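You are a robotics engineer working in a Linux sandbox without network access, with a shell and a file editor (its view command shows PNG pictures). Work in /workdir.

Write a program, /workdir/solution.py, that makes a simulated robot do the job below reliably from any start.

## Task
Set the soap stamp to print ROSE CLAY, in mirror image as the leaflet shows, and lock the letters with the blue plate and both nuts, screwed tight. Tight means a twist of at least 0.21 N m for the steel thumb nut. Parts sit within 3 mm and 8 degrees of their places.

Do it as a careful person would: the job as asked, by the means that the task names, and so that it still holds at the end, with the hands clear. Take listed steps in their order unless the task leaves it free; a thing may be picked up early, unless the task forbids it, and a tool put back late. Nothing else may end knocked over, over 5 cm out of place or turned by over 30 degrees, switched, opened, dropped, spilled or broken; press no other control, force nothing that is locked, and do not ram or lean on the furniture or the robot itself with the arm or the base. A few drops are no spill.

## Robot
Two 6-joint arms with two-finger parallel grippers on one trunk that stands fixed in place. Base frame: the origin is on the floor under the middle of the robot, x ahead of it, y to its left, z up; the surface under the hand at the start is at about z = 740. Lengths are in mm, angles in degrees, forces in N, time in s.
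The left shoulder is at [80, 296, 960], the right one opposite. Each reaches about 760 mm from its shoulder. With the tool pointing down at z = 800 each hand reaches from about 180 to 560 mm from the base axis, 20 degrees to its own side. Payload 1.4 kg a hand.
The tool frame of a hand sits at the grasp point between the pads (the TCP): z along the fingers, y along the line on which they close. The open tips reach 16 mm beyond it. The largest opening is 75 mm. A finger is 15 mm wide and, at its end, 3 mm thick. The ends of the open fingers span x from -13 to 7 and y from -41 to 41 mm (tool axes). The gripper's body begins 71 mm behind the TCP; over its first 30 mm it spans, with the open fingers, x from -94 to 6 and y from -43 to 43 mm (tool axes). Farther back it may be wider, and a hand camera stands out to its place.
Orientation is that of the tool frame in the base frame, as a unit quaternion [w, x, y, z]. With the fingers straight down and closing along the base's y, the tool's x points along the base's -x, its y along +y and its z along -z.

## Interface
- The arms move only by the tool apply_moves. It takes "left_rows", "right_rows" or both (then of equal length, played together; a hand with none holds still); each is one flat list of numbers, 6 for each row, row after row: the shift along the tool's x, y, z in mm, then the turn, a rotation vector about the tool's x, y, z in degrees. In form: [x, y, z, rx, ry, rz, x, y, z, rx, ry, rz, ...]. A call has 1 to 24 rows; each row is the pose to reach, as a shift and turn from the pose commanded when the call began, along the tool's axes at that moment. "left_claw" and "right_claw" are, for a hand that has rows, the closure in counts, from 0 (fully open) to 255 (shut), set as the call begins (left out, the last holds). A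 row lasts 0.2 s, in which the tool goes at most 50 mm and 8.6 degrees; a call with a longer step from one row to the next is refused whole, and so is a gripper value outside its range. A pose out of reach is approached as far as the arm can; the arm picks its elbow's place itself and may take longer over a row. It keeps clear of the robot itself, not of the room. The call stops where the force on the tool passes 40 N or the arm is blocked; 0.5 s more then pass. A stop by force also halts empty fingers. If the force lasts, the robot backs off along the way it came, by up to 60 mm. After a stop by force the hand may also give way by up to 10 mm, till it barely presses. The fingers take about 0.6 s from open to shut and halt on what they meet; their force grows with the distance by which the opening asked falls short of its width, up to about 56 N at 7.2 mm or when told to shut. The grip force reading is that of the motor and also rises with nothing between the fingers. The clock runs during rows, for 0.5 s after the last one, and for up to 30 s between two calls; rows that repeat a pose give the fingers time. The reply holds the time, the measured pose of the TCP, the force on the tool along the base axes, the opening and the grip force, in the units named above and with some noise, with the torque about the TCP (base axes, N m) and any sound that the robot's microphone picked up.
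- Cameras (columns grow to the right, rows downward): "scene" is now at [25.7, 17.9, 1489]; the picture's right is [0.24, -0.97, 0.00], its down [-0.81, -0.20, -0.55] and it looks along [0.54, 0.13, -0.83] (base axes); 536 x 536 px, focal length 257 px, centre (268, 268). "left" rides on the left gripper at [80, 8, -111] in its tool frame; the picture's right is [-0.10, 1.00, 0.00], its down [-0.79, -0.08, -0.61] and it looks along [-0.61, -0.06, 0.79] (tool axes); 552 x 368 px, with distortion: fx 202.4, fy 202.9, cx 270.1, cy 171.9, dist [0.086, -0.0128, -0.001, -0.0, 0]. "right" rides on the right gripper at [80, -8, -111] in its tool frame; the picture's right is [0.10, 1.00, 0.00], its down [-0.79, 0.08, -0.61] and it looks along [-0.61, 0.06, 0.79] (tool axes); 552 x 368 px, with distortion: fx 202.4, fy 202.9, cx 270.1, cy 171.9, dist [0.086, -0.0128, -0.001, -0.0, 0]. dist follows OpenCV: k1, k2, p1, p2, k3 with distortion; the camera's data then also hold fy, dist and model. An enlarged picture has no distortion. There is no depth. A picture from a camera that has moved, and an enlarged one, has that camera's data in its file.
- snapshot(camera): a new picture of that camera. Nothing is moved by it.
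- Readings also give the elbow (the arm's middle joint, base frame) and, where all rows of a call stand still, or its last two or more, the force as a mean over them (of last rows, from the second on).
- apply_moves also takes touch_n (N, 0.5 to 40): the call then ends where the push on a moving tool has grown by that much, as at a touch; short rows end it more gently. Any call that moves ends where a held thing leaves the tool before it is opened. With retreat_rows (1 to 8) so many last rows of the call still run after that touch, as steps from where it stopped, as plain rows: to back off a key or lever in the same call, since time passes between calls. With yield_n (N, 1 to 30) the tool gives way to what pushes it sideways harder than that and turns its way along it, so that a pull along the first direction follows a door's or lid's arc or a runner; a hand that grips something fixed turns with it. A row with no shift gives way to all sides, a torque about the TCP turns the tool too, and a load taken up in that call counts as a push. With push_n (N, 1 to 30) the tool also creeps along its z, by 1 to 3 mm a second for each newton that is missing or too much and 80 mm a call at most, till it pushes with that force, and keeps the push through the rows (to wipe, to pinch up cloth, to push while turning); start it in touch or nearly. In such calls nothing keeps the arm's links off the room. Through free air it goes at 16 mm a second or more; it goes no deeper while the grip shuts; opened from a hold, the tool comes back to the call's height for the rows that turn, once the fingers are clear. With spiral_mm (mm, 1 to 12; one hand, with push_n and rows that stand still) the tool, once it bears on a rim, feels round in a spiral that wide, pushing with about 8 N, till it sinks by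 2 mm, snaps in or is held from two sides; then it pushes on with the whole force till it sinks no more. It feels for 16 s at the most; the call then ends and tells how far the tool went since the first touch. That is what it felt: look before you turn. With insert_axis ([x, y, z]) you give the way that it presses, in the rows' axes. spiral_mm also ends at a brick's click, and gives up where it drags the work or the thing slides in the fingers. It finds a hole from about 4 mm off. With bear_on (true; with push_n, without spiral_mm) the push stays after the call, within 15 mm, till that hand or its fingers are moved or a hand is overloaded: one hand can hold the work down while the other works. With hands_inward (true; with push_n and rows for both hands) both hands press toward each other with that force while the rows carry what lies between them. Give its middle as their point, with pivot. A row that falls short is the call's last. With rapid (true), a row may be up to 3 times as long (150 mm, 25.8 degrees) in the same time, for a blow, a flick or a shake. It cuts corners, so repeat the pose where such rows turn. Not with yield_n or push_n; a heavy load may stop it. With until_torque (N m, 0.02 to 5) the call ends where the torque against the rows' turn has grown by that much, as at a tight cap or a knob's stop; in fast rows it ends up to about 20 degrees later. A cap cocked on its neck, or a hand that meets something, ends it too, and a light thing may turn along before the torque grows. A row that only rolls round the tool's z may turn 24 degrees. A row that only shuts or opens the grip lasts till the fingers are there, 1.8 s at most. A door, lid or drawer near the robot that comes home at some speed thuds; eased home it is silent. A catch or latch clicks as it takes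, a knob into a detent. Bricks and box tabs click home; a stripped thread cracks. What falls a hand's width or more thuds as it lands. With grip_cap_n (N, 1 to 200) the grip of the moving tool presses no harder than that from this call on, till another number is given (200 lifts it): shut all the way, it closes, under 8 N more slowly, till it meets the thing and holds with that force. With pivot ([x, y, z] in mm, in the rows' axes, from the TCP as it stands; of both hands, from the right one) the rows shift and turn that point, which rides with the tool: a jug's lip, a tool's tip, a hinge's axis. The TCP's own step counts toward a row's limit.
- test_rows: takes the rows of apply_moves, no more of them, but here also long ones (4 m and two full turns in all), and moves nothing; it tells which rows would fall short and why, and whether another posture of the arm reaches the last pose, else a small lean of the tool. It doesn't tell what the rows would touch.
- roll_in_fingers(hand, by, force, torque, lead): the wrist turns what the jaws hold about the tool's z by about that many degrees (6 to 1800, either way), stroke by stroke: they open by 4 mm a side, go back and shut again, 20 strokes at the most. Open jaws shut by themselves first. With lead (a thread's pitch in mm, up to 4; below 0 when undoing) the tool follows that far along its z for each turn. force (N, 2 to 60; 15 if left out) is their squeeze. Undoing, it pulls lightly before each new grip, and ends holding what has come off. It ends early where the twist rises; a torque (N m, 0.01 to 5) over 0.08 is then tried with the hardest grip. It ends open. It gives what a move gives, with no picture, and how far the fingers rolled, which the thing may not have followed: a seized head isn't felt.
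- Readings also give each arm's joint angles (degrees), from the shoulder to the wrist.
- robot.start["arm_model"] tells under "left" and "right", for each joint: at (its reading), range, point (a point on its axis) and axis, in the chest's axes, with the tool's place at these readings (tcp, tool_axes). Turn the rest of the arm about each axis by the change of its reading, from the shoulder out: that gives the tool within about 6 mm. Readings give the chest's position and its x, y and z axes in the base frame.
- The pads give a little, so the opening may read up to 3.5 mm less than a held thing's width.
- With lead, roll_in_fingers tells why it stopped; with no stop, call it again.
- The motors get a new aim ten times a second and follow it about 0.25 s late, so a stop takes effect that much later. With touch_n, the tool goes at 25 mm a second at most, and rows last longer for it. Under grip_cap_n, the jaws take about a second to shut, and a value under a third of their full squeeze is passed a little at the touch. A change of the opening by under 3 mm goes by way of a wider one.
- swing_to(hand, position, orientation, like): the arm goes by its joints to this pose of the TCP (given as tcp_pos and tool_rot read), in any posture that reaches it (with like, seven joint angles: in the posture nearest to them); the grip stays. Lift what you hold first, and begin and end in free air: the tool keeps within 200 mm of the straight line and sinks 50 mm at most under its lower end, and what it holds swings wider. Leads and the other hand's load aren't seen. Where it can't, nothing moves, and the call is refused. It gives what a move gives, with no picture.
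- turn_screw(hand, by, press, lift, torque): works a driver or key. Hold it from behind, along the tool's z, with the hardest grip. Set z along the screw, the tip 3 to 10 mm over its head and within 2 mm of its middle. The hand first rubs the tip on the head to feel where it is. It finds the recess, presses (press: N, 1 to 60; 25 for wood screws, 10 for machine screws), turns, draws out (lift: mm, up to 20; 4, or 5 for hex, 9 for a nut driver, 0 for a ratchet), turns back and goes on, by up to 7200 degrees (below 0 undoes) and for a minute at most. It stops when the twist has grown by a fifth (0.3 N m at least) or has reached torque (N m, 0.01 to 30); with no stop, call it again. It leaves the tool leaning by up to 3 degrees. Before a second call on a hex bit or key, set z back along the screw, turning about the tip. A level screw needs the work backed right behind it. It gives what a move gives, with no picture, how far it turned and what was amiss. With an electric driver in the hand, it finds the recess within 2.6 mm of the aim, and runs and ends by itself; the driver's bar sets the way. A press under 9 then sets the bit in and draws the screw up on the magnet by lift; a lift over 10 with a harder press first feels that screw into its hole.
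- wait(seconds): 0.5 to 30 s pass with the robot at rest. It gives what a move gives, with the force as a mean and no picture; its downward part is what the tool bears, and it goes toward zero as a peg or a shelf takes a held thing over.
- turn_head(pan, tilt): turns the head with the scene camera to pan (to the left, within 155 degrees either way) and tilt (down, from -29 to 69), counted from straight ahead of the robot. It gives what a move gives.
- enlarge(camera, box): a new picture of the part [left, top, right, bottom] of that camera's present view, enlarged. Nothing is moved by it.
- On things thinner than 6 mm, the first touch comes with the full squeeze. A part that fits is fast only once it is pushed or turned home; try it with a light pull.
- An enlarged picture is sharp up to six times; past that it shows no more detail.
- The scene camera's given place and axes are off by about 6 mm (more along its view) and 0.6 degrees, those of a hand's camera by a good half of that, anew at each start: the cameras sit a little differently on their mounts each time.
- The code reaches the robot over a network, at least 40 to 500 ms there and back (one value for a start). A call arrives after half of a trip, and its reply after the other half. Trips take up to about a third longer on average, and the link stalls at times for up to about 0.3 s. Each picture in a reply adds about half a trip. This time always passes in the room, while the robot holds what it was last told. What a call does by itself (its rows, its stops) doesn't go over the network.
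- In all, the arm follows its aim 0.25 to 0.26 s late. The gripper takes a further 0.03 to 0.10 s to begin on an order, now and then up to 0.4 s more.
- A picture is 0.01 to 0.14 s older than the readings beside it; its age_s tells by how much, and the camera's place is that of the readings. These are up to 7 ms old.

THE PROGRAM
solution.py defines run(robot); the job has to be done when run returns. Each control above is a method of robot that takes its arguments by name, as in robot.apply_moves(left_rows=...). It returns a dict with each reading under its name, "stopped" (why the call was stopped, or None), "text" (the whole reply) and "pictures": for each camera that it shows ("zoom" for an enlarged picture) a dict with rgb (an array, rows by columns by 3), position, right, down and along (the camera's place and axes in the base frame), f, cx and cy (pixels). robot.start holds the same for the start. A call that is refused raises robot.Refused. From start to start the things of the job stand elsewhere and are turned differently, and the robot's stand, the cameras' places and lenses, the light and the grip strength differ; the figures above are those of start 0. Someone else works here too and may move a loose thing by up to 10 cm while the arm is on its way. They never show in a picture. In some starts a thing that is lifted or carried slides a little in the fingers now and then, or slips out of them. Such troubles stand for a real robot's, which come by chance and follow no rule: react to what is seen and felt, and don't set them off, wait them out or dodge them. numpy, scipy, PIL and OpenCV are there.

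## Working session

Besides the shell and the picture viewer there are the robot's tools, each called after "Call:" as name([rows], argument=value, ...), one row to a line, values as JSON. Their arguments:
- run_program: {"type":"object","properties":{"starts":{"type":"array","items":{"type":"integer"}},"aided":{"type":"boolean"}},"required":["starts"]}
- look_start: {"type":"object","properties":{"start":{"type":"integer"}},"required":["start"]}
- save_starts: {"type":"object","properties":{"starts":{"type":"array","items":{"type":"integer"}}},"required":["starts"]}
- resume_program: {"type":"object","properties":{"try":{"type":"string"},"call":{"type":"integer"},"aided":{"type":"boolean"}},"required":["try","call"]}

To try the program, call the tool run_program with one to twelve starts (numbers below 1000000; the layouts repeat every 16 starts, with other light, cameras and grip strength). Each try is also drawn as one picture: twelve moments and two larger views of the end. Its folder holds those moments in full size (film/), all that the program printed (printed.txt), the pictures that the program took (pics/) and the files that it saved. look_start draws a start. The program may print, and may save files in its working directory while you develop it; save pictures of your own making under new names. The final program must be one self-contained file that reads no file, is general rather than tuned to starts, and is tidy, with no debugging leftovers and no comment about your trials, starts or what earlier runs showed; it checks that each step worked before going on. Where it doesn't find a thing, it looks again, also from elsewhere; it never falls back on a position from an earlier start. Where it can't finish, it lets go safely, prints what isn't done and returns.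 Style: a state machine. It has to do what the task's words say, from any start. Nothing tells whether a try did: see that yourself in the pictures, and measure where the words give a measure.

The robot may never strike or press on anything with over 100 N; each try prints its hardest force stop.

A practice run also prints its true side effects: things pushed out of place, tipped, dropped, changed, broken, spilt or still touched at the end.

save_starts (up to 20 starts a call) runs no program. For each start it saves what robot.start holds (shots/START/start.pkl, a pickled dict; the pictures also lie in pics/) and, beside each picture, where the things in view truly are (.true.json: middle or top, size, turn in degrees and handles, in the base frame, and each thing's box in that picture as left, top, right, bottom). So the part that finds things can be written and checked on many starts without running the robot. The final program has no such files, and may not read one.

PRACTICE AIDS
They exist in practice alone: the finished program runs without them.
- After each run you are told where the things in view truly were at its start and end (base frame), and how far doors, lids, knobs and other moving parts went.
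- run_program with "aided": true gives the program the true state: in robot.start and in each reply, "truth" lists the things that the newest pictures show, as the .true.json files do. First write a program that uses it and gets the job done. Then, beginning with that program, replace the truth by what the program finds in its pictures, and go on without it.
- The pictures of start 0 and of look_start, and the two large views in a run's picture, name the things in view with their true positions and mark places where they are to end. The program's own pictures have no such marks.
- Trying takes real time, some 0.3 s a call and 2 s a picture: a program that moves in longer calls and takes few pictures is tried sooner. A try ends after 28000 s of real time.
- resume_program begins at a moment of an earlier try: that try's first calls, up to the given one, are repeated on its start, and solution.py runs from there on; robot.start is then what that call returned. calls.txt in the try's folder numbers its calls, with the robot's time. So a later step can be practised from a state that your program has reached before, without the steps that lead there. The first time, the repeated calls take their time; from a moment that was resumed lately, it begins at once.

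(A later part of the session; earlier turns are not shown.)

```bash
cd /workdir; cat src/h_job.py
```

```text
# ---------------------------------------------------------------- the job

TRAVEL_HEIGHT, LOOK_HEIGHT = 852.0, 790.0
PARKING = ((250, 480, 960), (150, 560, 960))
TIGHT_TORQUE, NUT_GRIP, NUT_OPENING, MOST_TROUBLES = 0.3, 30, 42, 10


class Job:
    """The state machine. Each state is a method that checks its own outcome and returns the next state;
    a Trouble leads to recover, and from there to a new survey of the table."""

    def __init__(self, robot):
        self.link = Link(robot)
        self.arms = [Arm(self.link, name) for name in ('left', 'right')]
        self.parts, self.tight, self.setbacks = {}, set(), []
        self.arm = self.part = self.move = self.way = self.drag_plan = self.hold = None
        self.troubles = self.vain_surveys = 0
        self.surveyed = False
        self.attempts = collections.Counter()

    def run(self):
        state = self.survey
        while state:
            say('STATE', state.__name__, self.part and self.part.name)  # DEV
            try:
                state = state()
            except (Trouble, self.link.robot.Refused) as trouble:
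                print(f'{state.__name__}: {trouble}')
                self.troubles += 1
                endings = {self.give_up: self.withdraw, self.withdraw: None}
                state = endings.get(state, self.recover if self.troubles < MOST_TROUBLES else self.give_up)

    # ------------------------------------------------------------ what is known

    @property
    def H(self):
        return self.parts['holder'].T

    def undone(self):
        """The names of the parts that are not yet in their places, in the order of the job."""
        def done(part):
            return part is not None and part.seat is not None and (part.kind != 'nut' or part.seat[0, 3] in self.tight)
        return [name for name in (*WORDS, 'plate', *NUTS) if not done(self.parts.get(name))]

    def planner(self, holder=None, keep_free=()):
        return Planner(self.arms, self.part, list(self.parts.values()), self.H if holder is None else holder,
                       self.setbacks, keep_free)

    def as_held(self):
        return Move(0.0, self.arm, Grasp(0.0, None, self.hold, GRIPS[self.part.kind].openings[0]), None)

    def seat(self, seat):
        self.part.seat, self.part.T, self.hold = seat, self.H @ seat, None

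    # ------------------------------------------------------------ looking

    def locate(self, part, reach, shape=None, points=None):
        """A picture from the hand and the part's fit in it, looked for within this reach of its known place."""
        arm, shape = self.arm, SHAPES[shape or part.kind]
        sight = part.place - (arm.tool @ arm.mount)[:3, 3]
        view = arm.look(part.corners if points is None else carry(part.T, points), 3 + reach * arm.lens[0] / norm(sight))
        if self.hold is not None:
            cover_up(view, Part('held', self.part.kind, arm.tool @ self.hold))
        pixels = reach * view.f / norm(sight)
        guesses = [shift(*(unit(sight) * reach * deep)) @ part.T @ turn(Z, reach * turned * (part.kind != 'nut'))
                   for deep in (0, -.5, .5) for turned in (0, -.2, .2)]
        found = search_edges(view, shape, guesses, pixels, max(1.5, pixels / 25))
        if not found:
            return view, Fit(part.T, 0.0, 0, np.zeros((6, 6)))
        for other in self.parts.values():
            on_it = part.kind == 'holder' and other.seat is not None
            before_it = norm(other.place - view.camera[:3, 3]) < norm(sight) and other.corners[:, 2].max() > part.place[2] + 3
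            if other is not part and other.kind != 'plate' * on_it and (on_it or before_it) \
                    and not (other is self.part and self.hold is not None):
                cover_up(view, Part('other', other.kind, found[0][1] @ inv(part.T) @ other.T))
        spread = [reach] * 3 + [4, 4, .01 if part.kind == 'nut' else 4]
        fits = [fit_edges([view], shape, T, spread, prior=part.T) for _, T, _ in found[:4]]
        return view, max(fits, key=lambda fit: fit.support * np.sqrt(fit.count))

    def glimpse(self, part, reaches, shape, points):
        """The first picture in which the part is found, and its fit there."""
        for reach in reaches:
            view, fit = self.locate(part, reach, shape, points)
            say('sight', part.name, reach, fit.support, fit.count, twist(inv(part.T) @ fit.T))  # DEV
            steep = unit(view.camera[:3, 3] - carry(fit.T, 30 * Z)) @ fit.T[:3, 2] > 0.55
            readable = part.kind == 'block' and part.upright and steep
            if fit.support > (0.5 if self.arm.errors.seen else 0.65) and fit.count > 20 \
                    and (not readable or shows_letter(view, fit.T, part.name, least=0.35)):
                return view, fit
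        return None, None

    def sight(self, part, reaches=(15, 40), shape=None, points=None):
        """Look at a part from where the hand is, and put right its pose and the arm's errors.
        What is seen amiss is looked at again, since the hand or the part may still be moving."""
        arm, expected = self.arm, part.place
        for allowed in (8, 2, 2, 3):
            view, fit = self.glimpse(part, reaches, shape, points)
            place = np.zeros(3) if fit is None else fit.T[:3, 3]
            if norm(place - expected) < allowed:
                break
            expected = place
            self.link('wait', seconds=1.0)
        if fit is None:
            raise Trouble(f'{part.name} is not where it was')
        if tilt_of(part.T) < 0.01:
            moved = norm(fit.T[:2, 3] - part.T[:2, 3]) - 8 if arm.errors.seen else 0.0
            across = max(moved, 2.0 if part.kind == 'holder' else 3.0)
            arm.learn(fit, part.T, [across, across, .5, .3, .3, 99 if part.kind == 'nut' else across / 2])
            start, view.camera = arm.tool @ arm.mount @ inv(view.camera) @ fit.T, arm.tool @ arm.mount
            fit = fit_edges([view], SHAPES[shape or part.kind], start, [2, 2, .25, .1, .1, .01 if part.kind == 'nut' else 2],
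                            prior=levelled(start, part.place[2]), reaches=(4, 2.5, 2))
            fit.T = levelled(fit.T, part.place[2])
            say('   refit', fit.support, twist(inv(part.T) @ fit.T), 'errors', arm.errors.at(arm.reading), true_note(self, part, fit.T))  # DEV
        part.T = fit.T
        for other in self.parts.values():
            if other.seat is not None:
                other.T = self.H @ other.seat
        return view

    def sight_holder(self, reaches=(8, 30)):
        covered = 'plate' in self.parts and self.parts['plate'].seat is not None
        return self.sight(self.parts['holder'], reaches, 'covered' if covered else 'holder',
                          None if covered else corners((-70, -38, HOLDER_TOP), (70, 38, HOLDER_TOP)))

    def holding(self):
        return abs(self.arm.opening - GRIPS[self.part.kind].width) < (5.5 if self.part.kind == 'block' else 3)

    def check_hold(self):
        """Make sure that the part is still in the jaws, and see how it sits there now."""
        arm, shape = self.arm, SHAPES[self.part.kind]
        if not self.holding():
            raise Trouble(f'{self.part.name} is not in the jaws')
        T, across = arm.tool @ self.hold, np.abs(self.hold[1, :3])
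        view = arm.look(Part('held', self.part.kind, T).corners, 12)
        pad, axis = carry(arm.tool, PAD * Z), arm.tool[:3, 1]
        guesses = [about(pad, turn(axis, a)) @ T for a in (0, -6, 6, -14, 14)]
        found = search_edges(view, shape, guesses, 9 * view.f / norm(pad - view.camera[:3, 3]), 2.0)
        spread = np.r_[4 - 3.3 * across, 1 + 7 * across] * np.r_[np.ones(5), .01 if self.part.kind == 'nut' else 1]
        fits = [fit_edges([view], shape, start, spread, prior=T) for start in [T] + [f[1] for f in found[:2]]]
        fit = max(fits, key=lambda fit: fit.support + 0.03 * (fit is fits[0]))
        say('held', self.part.name, fit.support, fit.count, twist(inv(T) @ fit.T), 'open', arm.opening)  # DEV
        if fit.support > 0.35:
            self.hold = inv(arm.tool) @ fit.T

    # ------------------------------------------------------------ the arms

    def park(self, arm, station=0):
        if arm.parked_at != station:
            x, y, z = PARKING[station]
            empty = arm is not self.arm or self.hold is None
            arm.travel(shift(x, y * arm.side, z) @ downward(0), TRAVEL_HEIGHT + 30, rest=1, opening=75 if empty else None)
            arm.parked_at = station
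            if empty and not arm.fingers_found:
                arm.find_fingers()

    def use(self, arm):
        """Clear the way for this arm; the first time, let it take its bearings from a large part."""
        for other in self.arms:
            if other is not arm and other.parked_at is None:
                self.park(other)
        self.arm, self.surveyed = arm, False
        if not arm.errors.seen:
            marks = [part for part in self.parts.values()
                     if part.kind == 'holder' or (part.kind == 'plate' and part.seat is None)]
            mark = min(marks, key=lambda part: distance(arm.side, part.place) - 60 * (part.kind == 'holder'))
            out = (mark.place - (60, 300 * arm.side, 0)) * (1, 1, 0)
            above = mark.place - unit(out) * max(15.0, norm(out) - 520)
            arm.travel(shift(*above[:2], 865) @ downward(np.degrees(np.arctan2(out[1], out[0])), 20), TRAVEL_HEIGHT + 20)
            self.sight_holder((45,)) if mark.kind == 'holder' else self.sight(mark, (45,))

    def release(self, opening, height):
        self.arm.slacken()
        self.arm.rise(height, opening)
        self.hold = None

    # ------------------------------------------------------------ states

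    def survey(self):
        for arm in self.arms:
            self.park(arm, self.vain_surveys % len(PARKING))
        view, held = overview(self.link), None if self.hold is None else self.part.name
        for arm in self.arms:
            view.hide(carry(arm.tool, corners((-105, -45, -170), (100, 45, 45))))
        found = take_stock(view, self.parts, held)
        say('SURVEY', stock_note(self, found))  # DEV
        if held:
            found[held] = self.part
        missing = [name for name in ('holder', *WORDS, 'plate', *NUTS) if name not in found]
        self.vain_surveys = self.vain_surveys + 1 if missing else 0
        if 'holder' in found:
            self.parts, self.surveyed = found, True
        if missing:
            print('not seen:', ', '.join(missing))
        if not missing or (self.vain_surveys > len(PARKING) and 'holder' in found and self.undone()[0] in found):
            return self.decide
        return self.survey if self.vain_surveys <= len(PARKING) else self.give_up

    def decide(self):
        """Choose the next step, and the arm and the grasp for it."""
        undone = self.undone()
        if not undone:
            return None if self.surveyed else self.survey
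        if self.hold is not None:
            return self.choose_move([self.as_held()])
        if undone[0] not in self.parts or (undone[0] == 'plate' and not self.attempts['plate'] and not self.surveyed):
            return self.survey
        if overreach(self.H, WORK_REACH) > 0:
            return self.choose_drag([self.parts[name] for name in undone if name in self.parts])
        self.part = self.parts[undone[0]]
        if self.part.kind == 'block' and 'plate' not in undone:
            raise Trouble('the plate is on, but a letter is not in its pocket')
        if self.part.seat is not None:
            return self.tighten
        return self.choose_move(self.planner().picks())

    def choose_drag(self, movable):
        drag = self.drag_plan = plan_drag(self.arms, self.parts['holder'], list(self.parts.values()), movable)
        if drag is None:
            raise Trouble('the holder is out of reach and cannot be drawn nearer')
        if not drag.blockers:
            return self.drag
        self.part = drag.blockers[0]
        planner = self.planner(drag.poses[-1], [carry(T, SOLIDS['holder'][0]) for T in drag.poses])
        return self.start_move(planner.by_the_table(planner.picks()))

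    def choose_move(self, picks):
        planner = self.planner()
        its_turn = self.part.name == self.undone()[0] and overreach(self.H, WORK_REACH) <= 0
        return self.start_move(planner.best(picks) if its_turn else planner.by_the_table(picks))

    def start_move(self, move):
        self.attempts[self.part.name] += 1
        if move.arm is None or self.attempts[self.part.name] > 6:
            raise Trouble(f'no way found to move {self.part.name}')
        say('MOVE', self.part.name, move.arm.name, move.cost, 'tilt', tilt_in(move.grasp.hold), None if move.spot is None else twist(move.spot))  # DEV
        self.move = move
        return self.pick if self.hold is None else self.deliver

    def pick(self):
        part, (_, arm, grasp, _), before = self.part, self.move, self.part.T
        self.use(arm)
        if part.T is not before:
            return self.decide
        hover = shift(z=max(LOOK_HEIGHT, part.corners[:, 2].max() + 15) - lowest(grasp.tool)) @ grasp.tool
        arm.travel(arm.raised(grasp.tool, min(hover[2, 3], grasp.tool[2, 3] + 48)), TRAVEL_HEIGHT, opening=grasp.opening)
        self.sight(part)
        tool = part.T @ inv(before) @ grasp.tool
        if norm(twist(inv(before) @ part.T)) > 8 or norm(tool[:2, 3] - arm.tool[:2, 3]) > 14:
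            return self.decide
        if arm.descend(tool) > 7:
            raise Trouble(f'the hand does not get down to {part.name}')
        if lowest(tool) < TABLE + 1:
            arm.touch_down()
        hold = inv(untwist(twist(inv(tool) @ arm.tool) * (1, 0, 1, 0, 1, 0))) @ grasp.hold
        arm.rise(TRAVEL_HEIGHT, 0, grip_cap_n=200)
        self.hold = hold
        if not self.holding():
            raise Trouble(f'the jaws have missed {part.name}')
        return self.deliver

    def deliver(self):
        """Go on with the part in the jaws, to the table or to the holder."""
        if self.move.spot is not None:
            return self.set_down
        self.way = self.planner().way(self.arm, self.hold)
        if self.way.cost == np.inf:
            return self.decide
        return {'block': self.set_letter, 'plate': self.set_plate, 'nut': self.start_nut}[self.part.kind]

    def set_down(self):
        arm, part, spot = self.arm, self.part, self.move.spot
        self.use(arm)
        arm.travel(arm.raised(standing(self.hold, spot), standing(self.hold, spot)[2, 3] + 40), TRAVEL_HEIGHT)
        self.check_hold()
        tool = standing(self.hold, spot)
        if tool is None:
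            return self.decide
        if arm.descend(shift(z=2) @ tool, tolerance=4) > 12:
            raise Trouble(f'{part.name} does not get down to the table')
        arm.touch_down()
        say('TOUCH', twist(inv(tool) @ arm.tool))  # DEV
        part.T = levelled(arm.tool @ inv(tool) @ spot, TABLE)
        self.release(self.move.grasp.opening, arm.aim[2, 3] + 45)
        self.sight(part)
        return self.decide

    def first_pose(self):
        return self.H @ self.way.steps[0].pose @ inv(self.hold)

    def go_in(self, aside):
        """Look at the part and at the holder from a little aside, then follow the way; the part's pose from its seat."""
        arm = self.arm
        self.use(arm)
        for _ in range(3):
            arm.travel(self.H @ shift(*aside) @ inv(self.H) @ self.first_pose(), TRAVEL_HEIGHT + 10)
            self.check_hold()
            before = self.H
            self.sight_holder((12, 40))
            if norm(twist(inv(before) @ self.H)) < 10:
                break
        arm.descend(self.first_pose(), tolerance=99)
        if self.part.kind != 'plate':
            self.sight_holder()
        say('   hover', hover_note(self))  # DEV
        lag = shift(*arm.lag * (.5, .5, 0))
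        arm.play([pressing(arm.side, lag @ arm.reading_for(self.H @ P @ inv(self.hold)), self.H[:3, :3] @ force)
                  for P, force in self.way.steps[1:]])
        say('SUNK', twist(self.off_seat()))  # DEV
        return self.off_seat()

    def off_seat(self):
        return inv(self.H @ self.way.seat) @ self.arm.tool @ self.hold

    def back_out(self):
        """The part has not gone in: lift it out, to try another way."""
        self.setbacks.append((self.arm, self.first_pose()))
        self.arm.slacken()
        self.arm.rise(self.arm.reading[2, 3] + 35)
        return self.decide

    def set_letter(self):
        arm, part, off = self.arm, self.part, self.go_in((0, 0, 22))
        if off[2, 3] > 6 or not self.holding():
            return self.back_out
        self.release(22, arm.reading[2, 3] + 50)
        self.seat(self.way.seat)
        if not shows_letter(self.sight_holder(), part.T, part.name, slack=2, least=0.45):
            raise Trouble(f'{part.name} is not seen in its pocket')
        return self.decide

    def set_plate(self):
        low_side = np.sign(self.way.steps[0].pose[1, 2])
        if self.go_in((0, -60 * low_side, 20))[2, 3] > 5 or not self.holding():
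            return self.back_out
        self.release(72, self.arm.reading[2, 3] + 45)
        self.seat(self.way.seat)
        return self.press_plate

    def press_plate(self):
        """Rub the plate home over the feet of the studs, with the shut fingers between the rows of letters."""
        def tip(half, tilt):
            return self.H @ shift(z=HOLDER_TOP + PLATE_TOP) @ downward(half, tilt) @ shift(z=-15.5)

        _, arm, half, tilt = min(((strain(arm, tip(half, tilt)) + tilt / 20 + 2 * (arm is not self.arm), arm, half, tilt)
                                  for arm in self.arms for half in (0, 180) for tilt in (0, 10, 20, 30, 40)),
                                 key=lambda option: option[0])
        self.use(arm)
        arm.travel(arm.raised(tip(half, tilt), tip(half, tilt)[2, 3] + 30), arm.aim[2, 3], opening=0)
        self.sight_holder((12, 40))
        arm.descend(shift(z=5) @ tip(half, tilt), tolerance=3)
        rubs = [4.5 * np.sin(a) * way for way in (Y, X, X) for a in np.arange(1, 8) * 2 * np.pi / 7]
        arm.play([pressing(arm.side, arm.reading_for(tip(half, tilt)), self.H[:3, :3] @ rub - 6 * Z)
                  for rub in [0 * X] * 2 + rubs + [0 * X]])
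        say('PRESSED', twist(inv(tip(half, tilt)) @ arm.tool))  # DEV
        arm.slacken()
        arm.rise(arm.reading[2, 3] + 50)
        view = self.sight_holder()
        say('   plate height', plate_height(view, self.H))  # DEV
        return self.decide

    def start_nut(self):
        """A nut that has caught on its thread does not follow a light pull up and outward."""
        arm = self.arm
        self.go_in((0, 0, 14))
        low = arm.reading
        pulled = [pressing(arm.side, low, 5.5 * Z + out * np.sign(self.way.seat[0, 3]) * self.H[:3, 0]) for out in (0, 5)]
        arm.play([pulled[0]] * 3 + arm.line(*pulled, 8) + [pulled[1]] * 2)
        asked, followed = ((T[:3, 3] - low[:3, 3]) * (1, 1, 0) for T in (pulled[1], arm.reading))
        say('PULL', asked, arm.reading[:3, 3] - low[:3, 3], followed @ asked / (asked @ asked), twist(self.off_seat()))  # DEV
        if followed @ asked > 0.45 * (asked @ asked) or norm(self.off_seat()[:2, 3]) > 12 or not self.holding():
            return self.back_out
        arm.play([low] * 2)
        self.release(NUT_OPENING, arm.aim[2, 3] + 35)
        self.seat(self.way.seat)
        return self.tighten

    def tighten(self):
        """Turn the nut down stroke by stroke until it takes the torque."""
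        part, options = self.part, []
        for arm, tilt in itertools.product(self.arms, (0, 10, 20, 30)):
            hold = inv(shift(z=14) @ downward(0, tilt) @ shift(z=-PAD))
            start, sweep = stroke(arm, part.place, hold)
            options.append((sweep - abs(tilt - 8) - 30 * (arm is not self.arm), arm, hold, start, sweep))
        _, arm, hold, start, sweep = max(options, key=lambda option: option[0])
        if sweep < 60:
            raise Trouble('the nut is out of reach')
        self.use(arm)

        def at(angle, up=0.0):
            return flat(*carry(self.H, part.seat[:3, 3] + up * Z), start - angle) @ inv(hold)

        arm.travel(at(0, 35), TRAVEL_HEIGHT, opening=NUT_OPENING)
        self.sight_holder((12, 40))
        if arm.descend(at(0), tolerance=3) > 6:
            raise Trouble('the hand does not get down round the nut')
        angles = np.linspace(0, sweep, int(np.ceil(sweep / 20)) + 1)
        for count in range(int(3000 / sweep)):
            aims = [arm.reading_for(at(a)) for a in angles]
            reply = arm.play([aims[0]] * 4 + aims[1:], 0, rapid=True, grip_cap_n=NUT_GRIP, until_torque=TIGHT_TORQUE)
            say('STROKE', count, arm.read('wrist_torque'), twist(inv(self.H @ part.seat) @ arm.tool @ hold))  # DEV
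            if abs(arm.opening - GRIPS['nut'].width) > 3:
                raise Trouble('the jaws have lost the nut')
            if reply['stopped'] and self.takes_torque():
                self.release(NUT_OPENING, arm.aim[2, 3] + 45)
                return self.check_nut
            self.tight.clear()
            turned = (start - yaw_of(arm.aim @ hold) + 30) % 360 - 30
            back = [aim for aim, a in zip(aims, angles) if a < turned - 2][::-1] or aims[:1]
            arm.play([arm.aim] * 2 + back + aims[:1], NUT_OPENING, rapid=True)
        raise Trouble('the nut does not get tight')

    def takes_torque(self):
        """Twist a little further with the hardest grip, and tell whether the nut stands against it."""
        arm, axis = self.arm, self.part.place
        for aim in [about(axis, turn(Z, -angle)) @ arm.reading for angle in (4.5, 7, 9.5)]:
            arm.play([arm.aim] * 2 + [aim] * 3, 0, grip_cap_n=200)
            say('TWIST', arm.read('wrist_torque'))  # DEV
            if arm.read('wrist_torque')[2] > 0.4:
                return True
        return False

    def check_nut(self):
        """A tight nut has to be down on the plate."""
        view = self.sight_holder()
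        view.free[:] = 1
        T = seated_nut(view, self.H, self.part.seat)
        if T is None or T[2, 3] > self.part.place[2] + 3.5:
            raise Trouble('the nut is not seen down on the plate')
        self.tight.add(self.part.seat[0, 3])
        return self.decide

    def drag(self):
        """Draw the holder nearer by one of its studs."""
        holder, (_, arm, tools, _, _) = self.parts['holder'], self.drag_plan
        before = holder.T
        self.use(arm)
        if holder.T is not before:
            return self.decide
        self.attempts['holder'] += 1
        if self.attempts['holder'] > 10:
            raise Trouble('the holder does not come nearer')
        arm.travel(arm.raised(tools[0], tools[0][2, 3] + 32), TRAVEL_HEIGHT, opening=30)
        self.sight_holder((15, 40))
        if norm(twist(inv(before) @ holder.T)) > 8:
            return self.decide
        tools = [holder.T @ inv(before) @ tool for tool in tools]
        if arm.descend(tools[0]) > 5:
            raise Trouble('the hand does not get down to the stud')
        arm.play([arm.aim] * 3, 0, grip_cap_n=200)
        goals, pull = [arm.reading_for(tool) for tool in tools], 10 * unit(tools[-1][:3, 3] - tools[0][:3, 3])
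        for stage in [goals[i:i + 4] for i in range(0, len(goals), 4)] + [goals[-1:]] * 2:
            if not 3 < arm.opening < 11:
                raise Trouble('the jaws have lost the stud')
            arm.play([pressing(arm.side, goal, pull - 2 * Z) for goal in stage + stage[-1:]])
            short = (stage[-1][:3, 3] - arm.reading[:3, 3]) * (1, 1, 0)
            say('DRAG', pull, short, twist(arm.reading @ inv(stage[-1]))[3:], arm.reading[2, 3] - stage[-1][2, 3])  # DEV
            if stage[-1] is goals[-1] and norm(short) < 8:
                break
            pull = pull + 0.16 * short
            pull *= min(1.0, 22 / norm(pull))
        arm.play([arm.reading] * 2)
        self.release(30, TRAVEL_HEIGHT)
        return self.survey

    def recover(self):
        """Get the hand clear, keeping only what it still holds well, and look at the table anew."""
        arm = self.arm
        if arm is not None and arm.parked_at is None:
            self.setbacks.append((arm, arm.tool))
            if self.hold is not None and not self.holding():
                self.hold = None
            arm.slacken()
            arm.rise(TRAVEL_HEIGHT, min(75, arm.opening + 10) if self.hold is None else None)
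        return self.survey

    def give_up(self):
        """Tell what is left to do, and put down what is held."""
        print('not done:', ', '.join(self.undone()))
        if self.hold is not None:
            self.move = self.planner().by_the_table([self.as_held()])
            if self.move.arm:
                self.set_down()
        return self.withdraw

    def withdraw(self):
        if self.arm is not None and self.arm.parked_at is None:
            self.release(min(75, self.arm.opening + 12), TRAVEL_HEIGHT)
        for arm in self.arms:
            self.park(arm)


def run(robot):
    Job(robot).run()
```

```bash
cd /workdir; cat src/b_vision.py; cat dev/devhead.py dev/devtail.py dev/h.py dev/p.sh dev/q.sh dev/sum.sh dev/tr.py dev/lm.py dev/ed.py
```

```text
# ---------------------------------------------------------------- edge models

DARK, BRASS, RED, BLUE, ANY = range(5)
CONTRAST = np.array([[-.33, -.34, -.33], [1, 0, -1], [1, -1, 0], [-.8, 0, .8], [0, 0, 0]], np.float32)


class Shape:
    """Points on the edges of a part, each with the edge's direction, the way into the surface that it
    bounds, that surface's colour against what lies beyond, and the faces that must or must not be seen."""

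    def __init__(self):
        self.rows = []

    def line(self, a, b, inward, colour, seen=Z, unseen=(0, 0, 0), pitch=3.0, trim=0.8, weight=1.0, tag=0):
        a, b = np.array(a, float), np.array(b, float)
        length, along = norm(b - a), unit(b - a)
        count = max(1, int(round((length - 2 * trim) / pitch)))
        step = (length - 2 * trim) / count
        for i in range(count):
            self.rows.append(np.r_[a + along * (trim + step * (i + .5)), along * step, inward, seen, unseen,
                                   colour, weight, tag])

    def frame(self, centre, half_x, half_y, side, colour, **more):
        for sign in (1, -1):
            for out, along, reach, half in ((X, Y, half_x, half_y), (Y, X, half_y, half_x)):
                middle = np.array(centre, float) + sign * reach * out
                self.line(middle - half * along, middle + half * along, -side * sign * out, colour, **more)

    def ring(self, centre, radius, side, colour, count, **more):
        for a in np.arange(count) * 2 * np.pi / count:
            out, along = np.array([np.cos(a), np.sin(a), 0]), np.array([-np.sin(a), np.cos(a), 0])
            middle, half = np.array(centre, float) + radius * out, min(np.pi / count, .15) * radius
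            self.line(middle - half * along, middle + half * along, -side * out, colour, trim=0, pitch=99, **more)

    def done(self):
        rows = np.array(self.rows)
        self.at, self.along, self.inward, self.seen, self.unseen = (rows[:, i:i + 3] for i in range(0, 15, 3))
        self.colour, self.weight, self.tag = rows[:, 15].astype(int), rows[:, 16], rows[:, 17].astype(int)
        return self


# ---------------------------------------------------------------- pictures

class View:
    """A picture without distortion, in colours that make the table grey, with its camera's pose."""

    def __init__(self, picture, camera, white):
        self.rgb = np.asarray(picture['rgb'], np.float32) / white
        self.f, self.centre = picture['f'], np.array([picture['cx'], picture['cy']]) - 0.5
        self.camera = camera
        self.size = np.array(self.rgb.shape[1::-1])
        self.free = np.ones(self.rgb.shape[:2], np.uint8)

    def crop(self, low, high):
        low, high = np.clip(low, 0, self.size - 8).astype(int), np.clip(high, 8, self.size).astype(int)
        part, box = copy.copy(self), np.s_[low[1]:max(high[1], low[1] + 8), low[0]:max(high[0], low[0] + 8)]
        part.rgb, part.free, part.centre = self.rgb[box], self.free[box].copy(), self.centre - low
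        part.size = np.array(part.free.shape[::-1])
        return part

    def around(self, points, margin):
        at = self.project(points)
        return self.crop(at.min(0) - margin, at.max(0) + margin)

    def coloured(self, colour):
        """The mask of the pixels that have this colour."""
        r, g, b = cv2.GaussianBlur(self.rgb, (0, 0), 1.0).transpose(2, 0, 1) + 0.04
        red = r > 2.2 * g
        return ({BRASS: (r > 2.0 * b) & (g > 1.5 * b) & ~red, RED: red, BLUE: (b > 2.6 * r) & (b > 1.3 * g)}[colour]
                & (self.free > 0)).astype(np.uint8)

    def pixels(self, points):
        """Pixels of points given in the camera's frame."""
        return self.f * points[..., :2] / np.maximum(points[..., 2:], 1.0) + self.centre

    def project(self, points):
        return self.pixels(carry(inv(self.camera), points))

    def on_level(self, pixels, z):
        rays = np.concatenate([(pixels - self.centre) / self.f, np.ones(np.shape(pixels)[:-1] + (1,))], -1)
        rays = rays @ self.camera[:3, :3].T
        return self.camera[:3, 3] + rays * (z - self.camera[2, 3]) / np.minimum(rays[..., 2:], -1e-3)

    def paint(self, mask, points, value, grow=0):
        hull = cv2.convexHull(np.clip(self.project(points), -5000, 5000).round().astype(np.int32))
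        cv2.fillConvexPoly(mask, hull, value)
        if grow:
            cv2.polylines(mask, [hull], True, value, 2 * grow + 1)

    def hide(self, points, grow=2):
        """Leave out what the hull of these points covers."""
        self.paint(self.free, points, 0, grow)

    def shows(self, pixels, margin=3):
        inside = ((pixels > margin) & (pixels < self.size - 1 - margin)).all(-1)
        at = np.clip(pixels, 0, self.size - 1).round().astype(int)
        return inside & (self.free[at[..., 1], at[..., 0]] > 0)

    def sample(self, pixels, image=None):
        image = self.rgb if image is None else image
        points = np.asarray(pixels, np.float32).reshape(-1, 2)
        padded = np.vstack([points, np.zeros((-len(points) % 1024, 2), np.float32)]).reshape(-1, 1024, 2)
        got = cv2.remap(image, padded, None, cv2.INTER_LINEAR, borderMode=cv2.BORDER_REPLICATE)
        return got.reshape(-1, *image.shape[2:])[:len(points)].reshape(pixels.shape[:-1] + image.shape[2:])


def visible_edges(view, shape, T):
    """Indices, pixels, image directions and inward image normals of the edge points that the view shows."""
    C = inv(view.camera) @ T
    sight = unit(inv(C)[:3, 3] - shape.at)
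    points = carry(C, shape.at)
    at = view.pixels(points)
    index = np.flatnonzero(((shape.seen * sight).sum(1) > 0.03) & ((shape.unseen * sight).sum(1) <= 0)
                           & view.shows(at))
    at, points = at[index], points[index]
    along = view.pixels(points + shape.along[index] @ C[:3, :3].T) - at
    normal = unit(along[:, ::-1] * [-1, 1])
    inward = view.pixels(points + 0.1 * shape.inward[index] @ C[:3, :3].T) - at
    return index, at, along, normal * np.where((inward * normal).sum(1) < 0, -1, 1)[:, None]


def edge_strength(change, level, colour):
    """How well a change of colour across an edge, at this brightness, agrees with the expected one."""
    signed = np.einsum('n...c,nc->n...', change, CONTRAST[colour])
    unsigned = np.hypot(change.mean(-1), 1.5 * (change[..., 0] - change[..., 2]))
    either = (colour == ANY).reshape((-1,) + (1,) * (signed.ndim - 1))
    return np.where(either, unsigned, signed) / (level + 0.12)


def find_edges(view, at, along, normal, colour, reach):
    """Offset along the normal (pixels) and strength of the best edge near each point."""
    step = max(0.5, reach / 12)
    offsets = np.arange(-int(reach / step) - 4, int(reach / step) + 5) * step
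    spots = (at[:, None, None] + offsets[None, :, None, None] * normal[:, None, None]
             + np.linspace(-.45, .45, 7)[None, None, :, None] * along[:, None, None])
    profile = view.sample(spots).mean(2)
    change = (profile[:, 4:] + profile[:, 3:-1] - profile[:, 1:-3] - profile[:, :-4]) / 2
    offsets = offsets[2:-2]
    strength = edge_strength(change, profile.mean((1, 2))[:, None], colour)
    peak = (strength[:, 1:-1] >= strength[:, :-2]) & (strength[:, 1:-1] >= strength[:, 2:])
    best = 1 + (peak * np.sqrt(strength[:, 1:-1].clip(0)) * np.exp(-.5 * (offsets[1:-1] / reach) ** 2)).argmax(1)
    before, top, after = (strength[np.arange(len(at)), best + i] for i in (-1, 0, 1))
    nudge = (0.5 * (after - before) / np.maximum(2 * top - before - after, 1e-6)).clip(-1, 1)
    return offsets[best] + nudge * step, np.where((top >= before) & (top >= after), top, 0).clip(0)


class Fit:
    def __init__(self, T, support, count, information):
        self.T, self.support, self.count, self.information = T, support, count, information


def fit_edges(views, shape, start, spread, prior=None, reaches=(10, 6, 4, 2.5, 2, 2)):
    """The pose that lays the shape's edges on those of the pictures. The spread (mm and degrees in the
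    part's own axes) tells how far it may lie from the prior pose."""
    T, prior, stiffness = start, start if prior is None else prior, np.diag(1 / np.square(spread))
    support, count, information = 0.0, 0, np.zeros((6, 6))
    for reach in reaches:
        slopes, offsets, weights, notes = [], [], [], []
        for view in views:
            index, at, along, normal = visible_edges(view, shape, T)
            if len(index) == 0:
                continue
            offset, strength = find_edges(view, at, along, normal, shape.colour[index], reach)
            moved = [view.project(carry(T @ untwist(d), shape.at[index])) - at for d in 0.01 * np.eye(6)]
            slopes.append(np.stack([(m * normal).sum(1) * 100 for m in moved], 1))
            offsets.append(offset)
            weights.append(np.c_[shape.weight[index], strength ** 2 / (strength ** 2 + 0.04 ** 2)])
            notes.append((view, index, at, normal, offset, strength))  # DEV
        if not slopes:
            return Fit(start, 0.0, 0, information)
        J, offset, (importance, clarity) = np.vstack(slopes), np.concatenate(offsets), np.vstack(weights).T
        apart, step = twist(inv(T) @ prior), np.zeros(6)
        for width in np.geomspace(reach, max(0.6, reach / 4), 5):
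            w = importance * clarity / (1 + ((offset - J @ step) / width) ** 2) ** 2
            information = J.T @ (J * w[:, None]) / (width + 0.6) ** 2
            step = np.linalg.solve(information + stiffness, J.T @ (w * offset) / (width + 0.6) ** 2 + stiffness @ apart)
        T = T @ untwist(step)
        support = np.average(clarity * (np.abs(offset - J @ step) < 1.5), weights=importance)
        count = len(offset)
    fit = Fit(T, support, count, information)
    fit.notes = notes  # DEV
    return fit


def search_edges(view, shape, guesses, reach, blur=2.0):
    """Slide the shape's outline over the picture from each guess; the poses found, the best first."""
    smooth = cv2.GaussianBlur(view.rgb, (0, 0), blur)
    level = cv2.GaussianBlur(view.rgb.mean(2), (0, 0), 2 * blur)
    slope = np.dstack([cv2.Sobel(smooth, cv2.CV_32F, *d, scale=blur * 2.5 / 8) for d in ((1, 0), (0, 1))])
    slope *= (view.free / (level + 0.12))[..., None]
    steps = np.arange(-int(reach / blur), int(reach / blur) + 1) * blur
    slides = np.stack(np.meshgrid(steps, steps), -1).reshape(-1, 2)
    slides = slides[norm(slides) <= reach + 1e-6]
    everywhere = copy.copy(view)
    everywhere.free = np.ones_like(view.free)
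    found = []
    for T in guesses:
        index, at, _, normal = visible_edges(everywhere, shape, T)
        if len(index) < 8:
            continue
        keep = np.linspace(0, len(index) - 1, min(len(index), 120)).astype(int)
        index, at, normal = index[keep], at[keep], normal[keep].astype(np.float32)
        spots = (at[:, None] + slides[None]).round().astype(int)
        both = slope[spots[..., 1].clip(0, view.size[1] - 1), spots[..., 0].clip(0, view.size[0] - 1)]
        change = both[..., :3] * normal[:, None, :1] + both[..., 3:] * normal[:, None, 1:]
        strength = edge_strength(change, 0.88, shape.colour[index])
        score = np.average(strength / (np.abs(strength) + 0.15), 0, shape.weight[index])
        C = inv(view.camera) @ T
        C[:2, 3] += slides[score.argmax()] * C[2, 3] / view.f
        found.append((score.max(), view.camera @ C, T))
    return sorted(found, key=lambda f: -f[0])


def blobs(mask, smallest):
    """The pixels of each connected piece of a mask, the largest first."""
    count, labels, stats, _ = cv2.connectedComponentsWithStats(mask)
    pieces = []
    for i in sorted(range(1, count), key=lambda i: -stats[i, 4]):
        left, top, width, height, area = stats[i]
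        if area >= smallest:
            pieces.append(np.argwhere(labels[top:top + height, left:left + width] == i)[:, ::-1] + (left, top))
    return pieces
import pickle, traceback, time as _time
LOG=[]; START=[]
np.set_printoptions(precision=2,suppress=True,linewidth=250)
def say(*a): print(len(LOG),*[round(float(x),2) if isinstance(x,(float,np.floating)) else x for x in a])
def trace(arm,r):
    k=LOG[-1][1]; h=arm.name
    e=arm.reading; opt={a:b for a,b in k.items() if 'rows' not in a}
    extra={a:b for a,b in r.items() if a not in arm.link.robot.start and 'stopped' not in a and a not in ('truth',) and 'mean force' not in a and 'joints allow' not in a}
    say(f"  {r['clock']:.1f}s {h[0]} n{len(k.get(h+'_rows',[]))//6}",opt,arm.tool[:3,3].round(1),'err',(e[:3,3]-arm.aim[:3,3]).round(1),twist(e@inv(arm.aim))[3:].round(1),'F',np.round(r.get(h+'_mean force',r[h+'_ft_force']),1),'op',r[h+'_opening'],(r['stopped'] or '')[:90],str(extra or '')[:160])
def dump():
    for _,_,r in LOG+[(0,0,START[0])]:
        for p in r.get('pictures',{}).values():
            if 'rgb' in p: p['jpg']=cv2.imencode('.jpg',np.ascontiguousarray(p.pop('rgb')),[cv2.IMWRITE_JPEG_QUALITY,97,cv2.IMWRITE_JPEG_SAMPLING_FACTOR,cv2.IMWRITE_JPEG_SAMPLING_FACTOR_444])[1].tobytes()
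    pickle.dump(LOG,open('log.pkl','wb')); pickle.dump(START[0],open('start.pkl','wb')); print('\n'*3000)

def hover_note(job):
    part=job.part; t=truth_of(part.name,(job.arm.tool@job.hold)[:3,3]); th=truth_of('holder',job.H[:3,3])
    B=inv(job.H)@job.arm.tool@job.hold; mid=(0,0,{'block':15.5,'plate':3,'nut':9}[part.kind]); c=carry(B,mid)
    s=f"est-plan {(c-carry(job.way.steps[0].pose,mid)).round(1)}"
    if t is None or th is None: return s
    e=carry(inv(flat(*th['centre'][:2],740,th['yaw'])),t['centre'])-c
    return s+f" true-est {e.round(1)} tilt {tilt_of(B):.0f}/{t['tilt']}"

def truth_of(part_name,place):
    n={'holder':'stamp holder','plate':'keeper plate','rest':'plate rest'}.get(part_name) or ('steel thumb nut' if 'nut' in part_name else f'letter {part_name.lower()} block')
    for _,_,r in LOG[::-1][:12]:
        ts=[t for t in r.get('truth',[]) if t['name']==n]
        if ts: return min(ts,key=lambda t:norm(np.array(t['centre'][:2])-place[:2]))
def true_note(job,part,T):
    t=truth_of(part.name,T[:3,3])
    return '' if t is None else f"true{(T[:2,3]-t['centre'][:2]).round(0)}{wrap(yaw_of(T)-t['yaw'],180):.0f}"
def stock_note(job,found):
    return ' '.join(f"{n}{'*' if p.seat is not None else ''}({p.place[0]:.0f},{p.place[1]:.0f},{p.place[2]:.0f},{yaw_of(p.T):.0f}"+(f",t{tilt_of(p.T):.0f}" if tilt_of(p.T)>1 else '')+')' for n,p in found.items())
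_run=run
def run(robot):
    try: _run(robot)
    except Exception: traceback.print_exc(file=__import__('sys').stdout)
    finally: dump()
import sys,glob,os
sys.path.insert(0,'/workdir/dev')
from lm import *
LOG=[];START=[]
def say(*a): print(*[round(float(x),2) if isinstance(x,(float,np.floating)) else np.round(x,2) if isinstance(x,list) else x for x in a])
def trace(*a): pass
for f in sorted(glob.glob('/workdir/src/[a-y]_*.py')): exec(compile(open(f).read(),f,'exec'))
np.set_printoptions(precision=2,suppress=True,linewidth=200)
def camT(p): 
    M=np.c_[p['right'],p['down'],p['along']]; u,_,v=np.linalg.svd(M); return pose(p['position'],u@v)
def mkview(p,white=(130,120,95)): return View(p,camT(p),np.array(white,np.float32))
def draw(p,view,fit,k=2,crop=None,shape=None):
    im=cv2.resize(np.ascontiguousarray(p['rgb']),None,fx=k,fy=k,interpolation=cv2.INTER_CUBIC)
    im=(255*(im/255.)**.75).astype(np.uint8); im[cv2.resize(view.free,None,fx=k,fy=k)==0]//=2
    pts=[]
    for v,index,at,normal,offset,strength in fit.notes:
        if v is not view: continue
        for a,n,o,s in zip(at,normal,offset,strength):
            c=(0,255,0) if abs(o)<1.5 and s>.04 else (255,0,255)
            cv2.circle(im,tuple(((a+.5)*k*16-8).astype(int)),16,c,-1,cv2.LINE_AA,4); pts.append(a*k)
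    if crop and pts:
        pts=np.array(pts); lo=np.maximum(pts.min(0)-crop,0).astype(int); hi=(pts.max(0)+crop).astype(int); im=im[lo[1]:hi[1],lo[0]:hi[0]]
    return im
def truth(L,i,name):
    for j in range(i-1,-1,-1):
        for t in L[j][2].get('truth',[]):
            if t['name']==name: return t
def state(L,i):
    for j in range(i-1,-1,-1):
        if 'clock' in L[j][2]: return L[j][2]
def toolT(r,h):
    q=r[h+'_tool_rot']; return pose(r[h+'_tcp_pos'],Rotation.from_quat([*q[1:],q[0]]).as_matrix())
def resid(fits,shape):
    out={}
    for f in fits:
        for v,index,at,normal,offset,strength in f.notes:
            mm=((v.project(carry(f.T,shape.at[index]+shape.inward[index]))-v.project(carry(f.T,shape.at[index])))*normal).sum(1)
            for t,o,s,m in zip(shape.tag[index],offset,strength,mm):
                if s>.03 and m>.3: out.setdefault(t,[]).append(o/m)
    return {int(t):(round(float(np.median(v)),2),round(float(np.std(v)),2),len(v)) for t,v in sorted(out.items())}

def replay(L,i0):
    it=iter(range(i0,len(L)+1))
    def link(c,**k):
        if c=='turn_head' : return {}
        while True:
            i=next(it)
            if L[i-1][0]==c: break
        r=L[i-1][2]
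        return {**r,'pictures':{n:pic(L,i) for n in r.get('pictures',{})}}
    return link
import json
LAY={int(k):v for k,v in json.load(open('/workdir/dev/layouts.json')).items()}
# usage: p.sh RUN [from [to]] : printed lines by call number
f=$(ls -d /workdir/runs/$1*/printed.txt | head -1)
grep -v '^$' $f | awk -v a=${2:-0} -v b=${3:-99999} '{ if ($1+0==$1) n=$1; if (n>=a && n<=b) print }' | sed -e 's/  */ /g' -e 's/\[ /[/g' -e 's/ \]/]/g' | cut -c1-${W:-210}
sh /workdir/dev/p.sh $1 $2 $3 | grep -v 'letter [ROSECLAY] .*brass\|innov\|STATE\|refit' | sed "s/{'stops so far.*//" | cut -c1-${W:-175}
# usage: sum.sh RUN : moves and troubles
sh /workdir/dev/p.sh $1 $2 $3 | awk '/MOVE/{printf "%s:%s/%s/t%.0f%s ", $1,$3=="nut"?"nut"$4:$3, substr($3=="nut"?$5:$4,1,1), $3=="nut"?$8:$7, ($0 ~ /None/)?"":">T"; next} /SUNK/{gsub(/[][]/,""); printf "(%.0f,%.0f,%.0f) ",$3,$4,$5; next} /STATE drag/{printf "%s:DRAG ",$1; next} /STATE survey/{printf "%s:SURVEY ",$1; next} /STATE tighten/{printf "%s:TIGHTEN ",$1; next} /^[A-Za-z]/{print "\n   !! " substr($0,1,110); next}'; echo
import sys; sys.path.insert(0,'/workdir/dev')
from lm import *
L=load(sys.argv[1]); lo,hi=int(sys.argv[2]),int(sys.argv[3]); names=sys.argv[4:]
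last=None
for i in range(lo,hi+1):
    c,a,r=L[i-1]
    s=' '.join(f"{t['name'].replace('letter ','').replace(' block','').split()[-1]}{[int(x) for x in t['centre']]}y{t['yaw']:.0f}t{t.get('tilt')}" for t in r.get('truth',[]) if any(n in t['name'] for n in names))
    if s!=last: print(i,c[:5],s)
    last=s
import sys,pickle,glob,numpy as np
from PIL import Image, ImageDraw
def load(run):
    return pickle.load(open(glob.glob(f'/workdir/runs/{run}*/log.pkl')[0],'rb'))
def pic(L,i):
    import cv2
    p=list(L[i-1][2]['pictures'].values())[0]
    return p if 'rgb' in p else {**p,'rgb':cv2.imdecode(np.frombuffer(p['jpg'],np.uint8),1)}
def mont(ims,names,out='/tmp/a.png',cols=3,w=None):
    ims=[Image.fromarray(np.asarray(i).astype(np.uint8)).convert('RGB') for i in ims]
    if w: ims=[i.resize((w,int(i.height*w/i.width)),Image.LANCZOS) for i in ims]
    W=max(i.width for i in ims);H=max(i.height for i in ims)
    cols=min(cols,len(ims));rows=(len(ims)+cols-1)//cols
    M=Image.new('RGB',(W*cols,H*rows))
    for k,i in enumerate(ims):
        ImageDraw.Draw(i).text((2,2),str(names[k]),fill=(255,0,255))
        M.paste(i,((k%cols)*W,(k//cols)*H))
    M.save(out)
if __name__=='__main__':
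    L=load(sys.argv[1]); idx=[int(x) for x in sys.argv[4:]]
    mont([pic(L,i)['rgb'] for i in idx],idx,cols=int(sys.argv[2]),w=int(sys.argv[3]) or None)
def path(f): return '/workdir/src/'+f.replace('src/','').replace('.py','')+'.py'
def sub(f,a,b,n=1):
    p=path(f); s=open(p).read()
    assert a in s,(f,a[:60]); open(p,'w').write(s.replace(a,b) if n==0 else s.replace(a,b,n))
def between(f,a,b,new):
    p=path(f); s=open(p).read(); i=s.index(a); j=s.index(b,i) if b else len(s); open(p,'w').write(s[:i]+new+s[j:])
```

```bash
cd /workdir; ls runs | tail -20; for s in 17 29; do echo == $s; sh dev/sum.sh 023_start$s; done; sh dev/q.sh 023_start17 325 360 | cut -c1-330
```

```text
019_start7
020_start10
020_start7
021_start7
022_start0
022_start10
022_start14
022_start5
023_start17
023_start18
023_start19
023_start20
023_start22
023_start23
023_start24
023_start25
023_start27
023_start28
023_start29
023_start31
== 17
2:SURVEY 16:R/l/t40>T 31:R/l/t20 (-2,3,12) 44:R/l/t19 (2,-1,1) 53:O/l/t20 (-1,0,1) 67:S/l/t20 (2,0,1) 80:E/l/t10 (-1,-0,-1) 93:C/l/t10 (-0,0,-2) 107:L/l/t40>T 118:L/l/t20 (0,0,-1) 132:A/l/t20 (1,1,-1) 146:Y/l/t30 (0,-1,-0) 159:SURVEY 170:plate/r/t40 174:plate/r/t40 (-6,-8,21) 187:plate/r/t40>T 194:plate/l/t0 (1,-0,-0) 216:nut1/r/t40>T 228:nut1/l/t10 (1,0,6) 245:TIGHTEN 272:nut2/l/t48>T 284:nut2/l/t10 (-0,3,6) 300:TIGHTEN 327:TIGHTEN 335:SURVEY 
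   !! not seen: nut 1, nut 2
346:SURVEY 
   !! not seen: nut 1, nut 2
358:SURVEY 
   !! not seen: nut 1, nut 2

   !! decide: no way found to move plate
370:SURVEY 
   !! not seen: nut 1, nut 2

   !! decide: no way found to move plate
382:SURVEY 
   !! not seen: nut 1, nut 2

   !! decide: no way found to move plate
394:SURVEY 
   !! not seen: nut 1, nut 2

   !! decide: no way found to move plate
406:SURVEY 
   !! not seen: nut 1, nut 2

   !! decide: no way found to move plate
418:SURVEY 
   !! not seen: nut 1, nut 2

   !! decide: no way found to move plate
430:SURVEY 
   !! not seen: nut 1, nut 2

   !! decide: no way found to move plate
442:SURVEY 
   !! not seen: nut 1, nut 2

   !! decide: no way found to move plate
454:SURVEY 
   !! not seen: nut 1, nut 2

   !! decide: no way found to move plate
466:SURVEY 
   !! not seen: nut 1, nut 2

   !! decide: no way found to move plate

   !! not done: plate, nut 1, nut 2

== 29
2:SURVEY 16:R/l/t10 (-2,-3,6) 34:R/l/t7 (1,2,-0) 43:O/l/t56>T 49:O/l/t53>T 61:O/l/t20 (-1,2,0) 74:S/l/t20 (1,-2,0) 87:E/l/t30 91:E/l/t30 (0,-1,0) 106:C/l/t10 110:C/l/t10 (-1,2,11) 124:C/l/t10 (3,1,10) 132:C/l/t10 (1,0,-1) 141:L/l/t10 (2,-1,1) 158:A/l/t20 162:A/l/t30 (0,-1,1) 177:Y/l/t56>T 
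   !! decide: no way found to move Y
184:SURVEY 
   !! survey: stopped in row 15 (left hand): the arm was blocked; the commanded pose is now the measured one
186:SURVEY 197:Y/l/t56>T 
   !! decide: no way found to move Y
205:SURVEY 
   !! survey: stopped in row 15 (left hand): the arm was blocked; the commanded pose is now the measured one
207:SURVEY 218:Y/l/t56>T 
   !! decide: no way found to move Y
225:SURVEY 
   !! decide: no way found to move Y
236:SURVEY 
   !! decide: no way found to move Y
246:SURVEY 
   !! decide: no way found to move Y
256:SURVEY 
   !! decide: no way found to move Y
266:SURVEY 
   !! decide: no way found to move Y

   !! not done: Y, plate, nut 1, nut 2

325 736.7s l n5 {'grip_cap_n': 200, 'left_claw': 255} [433.5 126. 792.6] err [-1.1 -0.5 0.1] [-0.1 0. 2.3] F [-1.9 -0.4 -0.] op 27.8 
325 TWIST [0.17, 0.15, 0.41]
326 739.3s l n8 {'left_claw': 112} [433.1 126.3 835.4] err [-1.5 -0.1 -2.1] [-0.1 0.3 -0.1] F [0.9 -0.1 -1.1] op 41.8 
327 sight holder 8 0.73 136 [0.9 0.02 -0.54 -0.07 -0.03 -0.11]
327 stud -72.0 0.95 0.0 [-0.3 0.04 -0.02]
328 744.2s l n17 {'left_claw': 112} [314.6 168.4 868.4] err [1.2 0.2 1.9] [-0. -0.1 -0.3] F [4.3 -2.6 -0.9] op 41.8 
329 748.3s l n16 {'left_claw': 112} [295.9 166.4 831.3] err [2.3 0.7 2.3] [0.1 -0.5 -0.2] F [1. -1. 1.1] op 41.8 
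330 sight holder 12 0.85 142 [-0.22 4.57 5.57 3.78 -0.35 0.25]
331 751.2s l n7 {} [294.3 165.7 794.9] err [2.1 0.7 2.1] [0. -0.4 -0.1] F [-0.5 -0.5 0.7] op 41.8 
332 754.2s l n14 {'rapid': True, 'grip_cap_n': 30, 'until_torque': 0.3, 'left_claw': 255} [294.4 166.7 794.9] err [-0.7 -2.1 1.8] [5. 0. 152.8] F [3. -1. 0.7] op 28.1 stopped 
332 STROKE 0 [0.14, 0.01, -0.05] [-2.07 -0.96 1.08 -0.43 -0.03 -138.93]
333 756.1s l n5 {'grip_cap_n': 200, 'left_claw': 255} [294.2 166.7 794.8] err [-0.6 -0.1 -0.1] [-0.1 0. 3.6] F [-2.6 0.5 0.6] op 27.8 
333 TWIST [0.14, 0.11, 0.48]
334 758.7s l n8 {'left_claw': 112} [295.3 167.7 838.9] err [0.5 1.1 -0.9] [-0.1 0.2 0.1] F [0.1 0. -0.5] op 42.6 
335 sight holder 8 0.88 141 [1.44 2.07 1. 2.42 -1.17 -0.05]
335 stud 72.0 0.78 0.0 [0.02 -0.2 -0.1]
336 762.4s l n11 {'left_claw': 0} [252.3 478.5 960.8] err [2.2 -1.4 0.9] [0.3 0.2 0.1] F [-1.2 -1.1 -1.] op 74.8 
346 plate 0.57 [-4.67 -4.5 12.89 1.4 1.67 -0.54]
346 SURVEY holder(363,144,740,162) plate(369,147,753,162,t2) rest(496,-151,740,67) R*(330,137,751,162) O*(349,131,751,162) S*(367,125,751,162) E*(385,120,751,162) C*(341,169,7
not seen: nut 1, nut 2
347 771.9s l n4 {'left_claw': 0} [150.1 559.7 959.7] err [0.1 -0.3 -0.3] [0. -0.1 0.1] F [-1.4 -2.4 -0.8] op 74.8 
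348 773.6s r n4 {'right_claw': 0} [151.6 -563.7 955.7] err [1.6 -3.7 -4.2] [0.4 0.1 0.2] F [1.8 -4.5 1.5] op 75.1 
358 plate 0.58 [-4.59 -4.36 13.18 1.34 1.56 -0.56]
358 SURVEY holder(363,144,740,162) plate(368,147,753,162,t2) rest(496,-151,740,67) R*(330,137,751,162) O*(349,131,751,162) S*(367,125,751,162) E*(385,120,751,162) C*(341,169,7
not seen: nut 1, nut 2
359 783.0s l n4 {'left_claw': 0} [248.4 480. 957.4] err [-1.6 -0. -2.5] [-0.6 0.1 -0.4] F [2. 1.2 1.9] op 74.8 
360 784.7s r n4 {'right_claw': 0} [250.6 -482.1 956.5] err [0.7 -2.1 -3.4] [0.6 -0.1 0.4] F [-0.2 0.7 -1.2] op 75.1 
```

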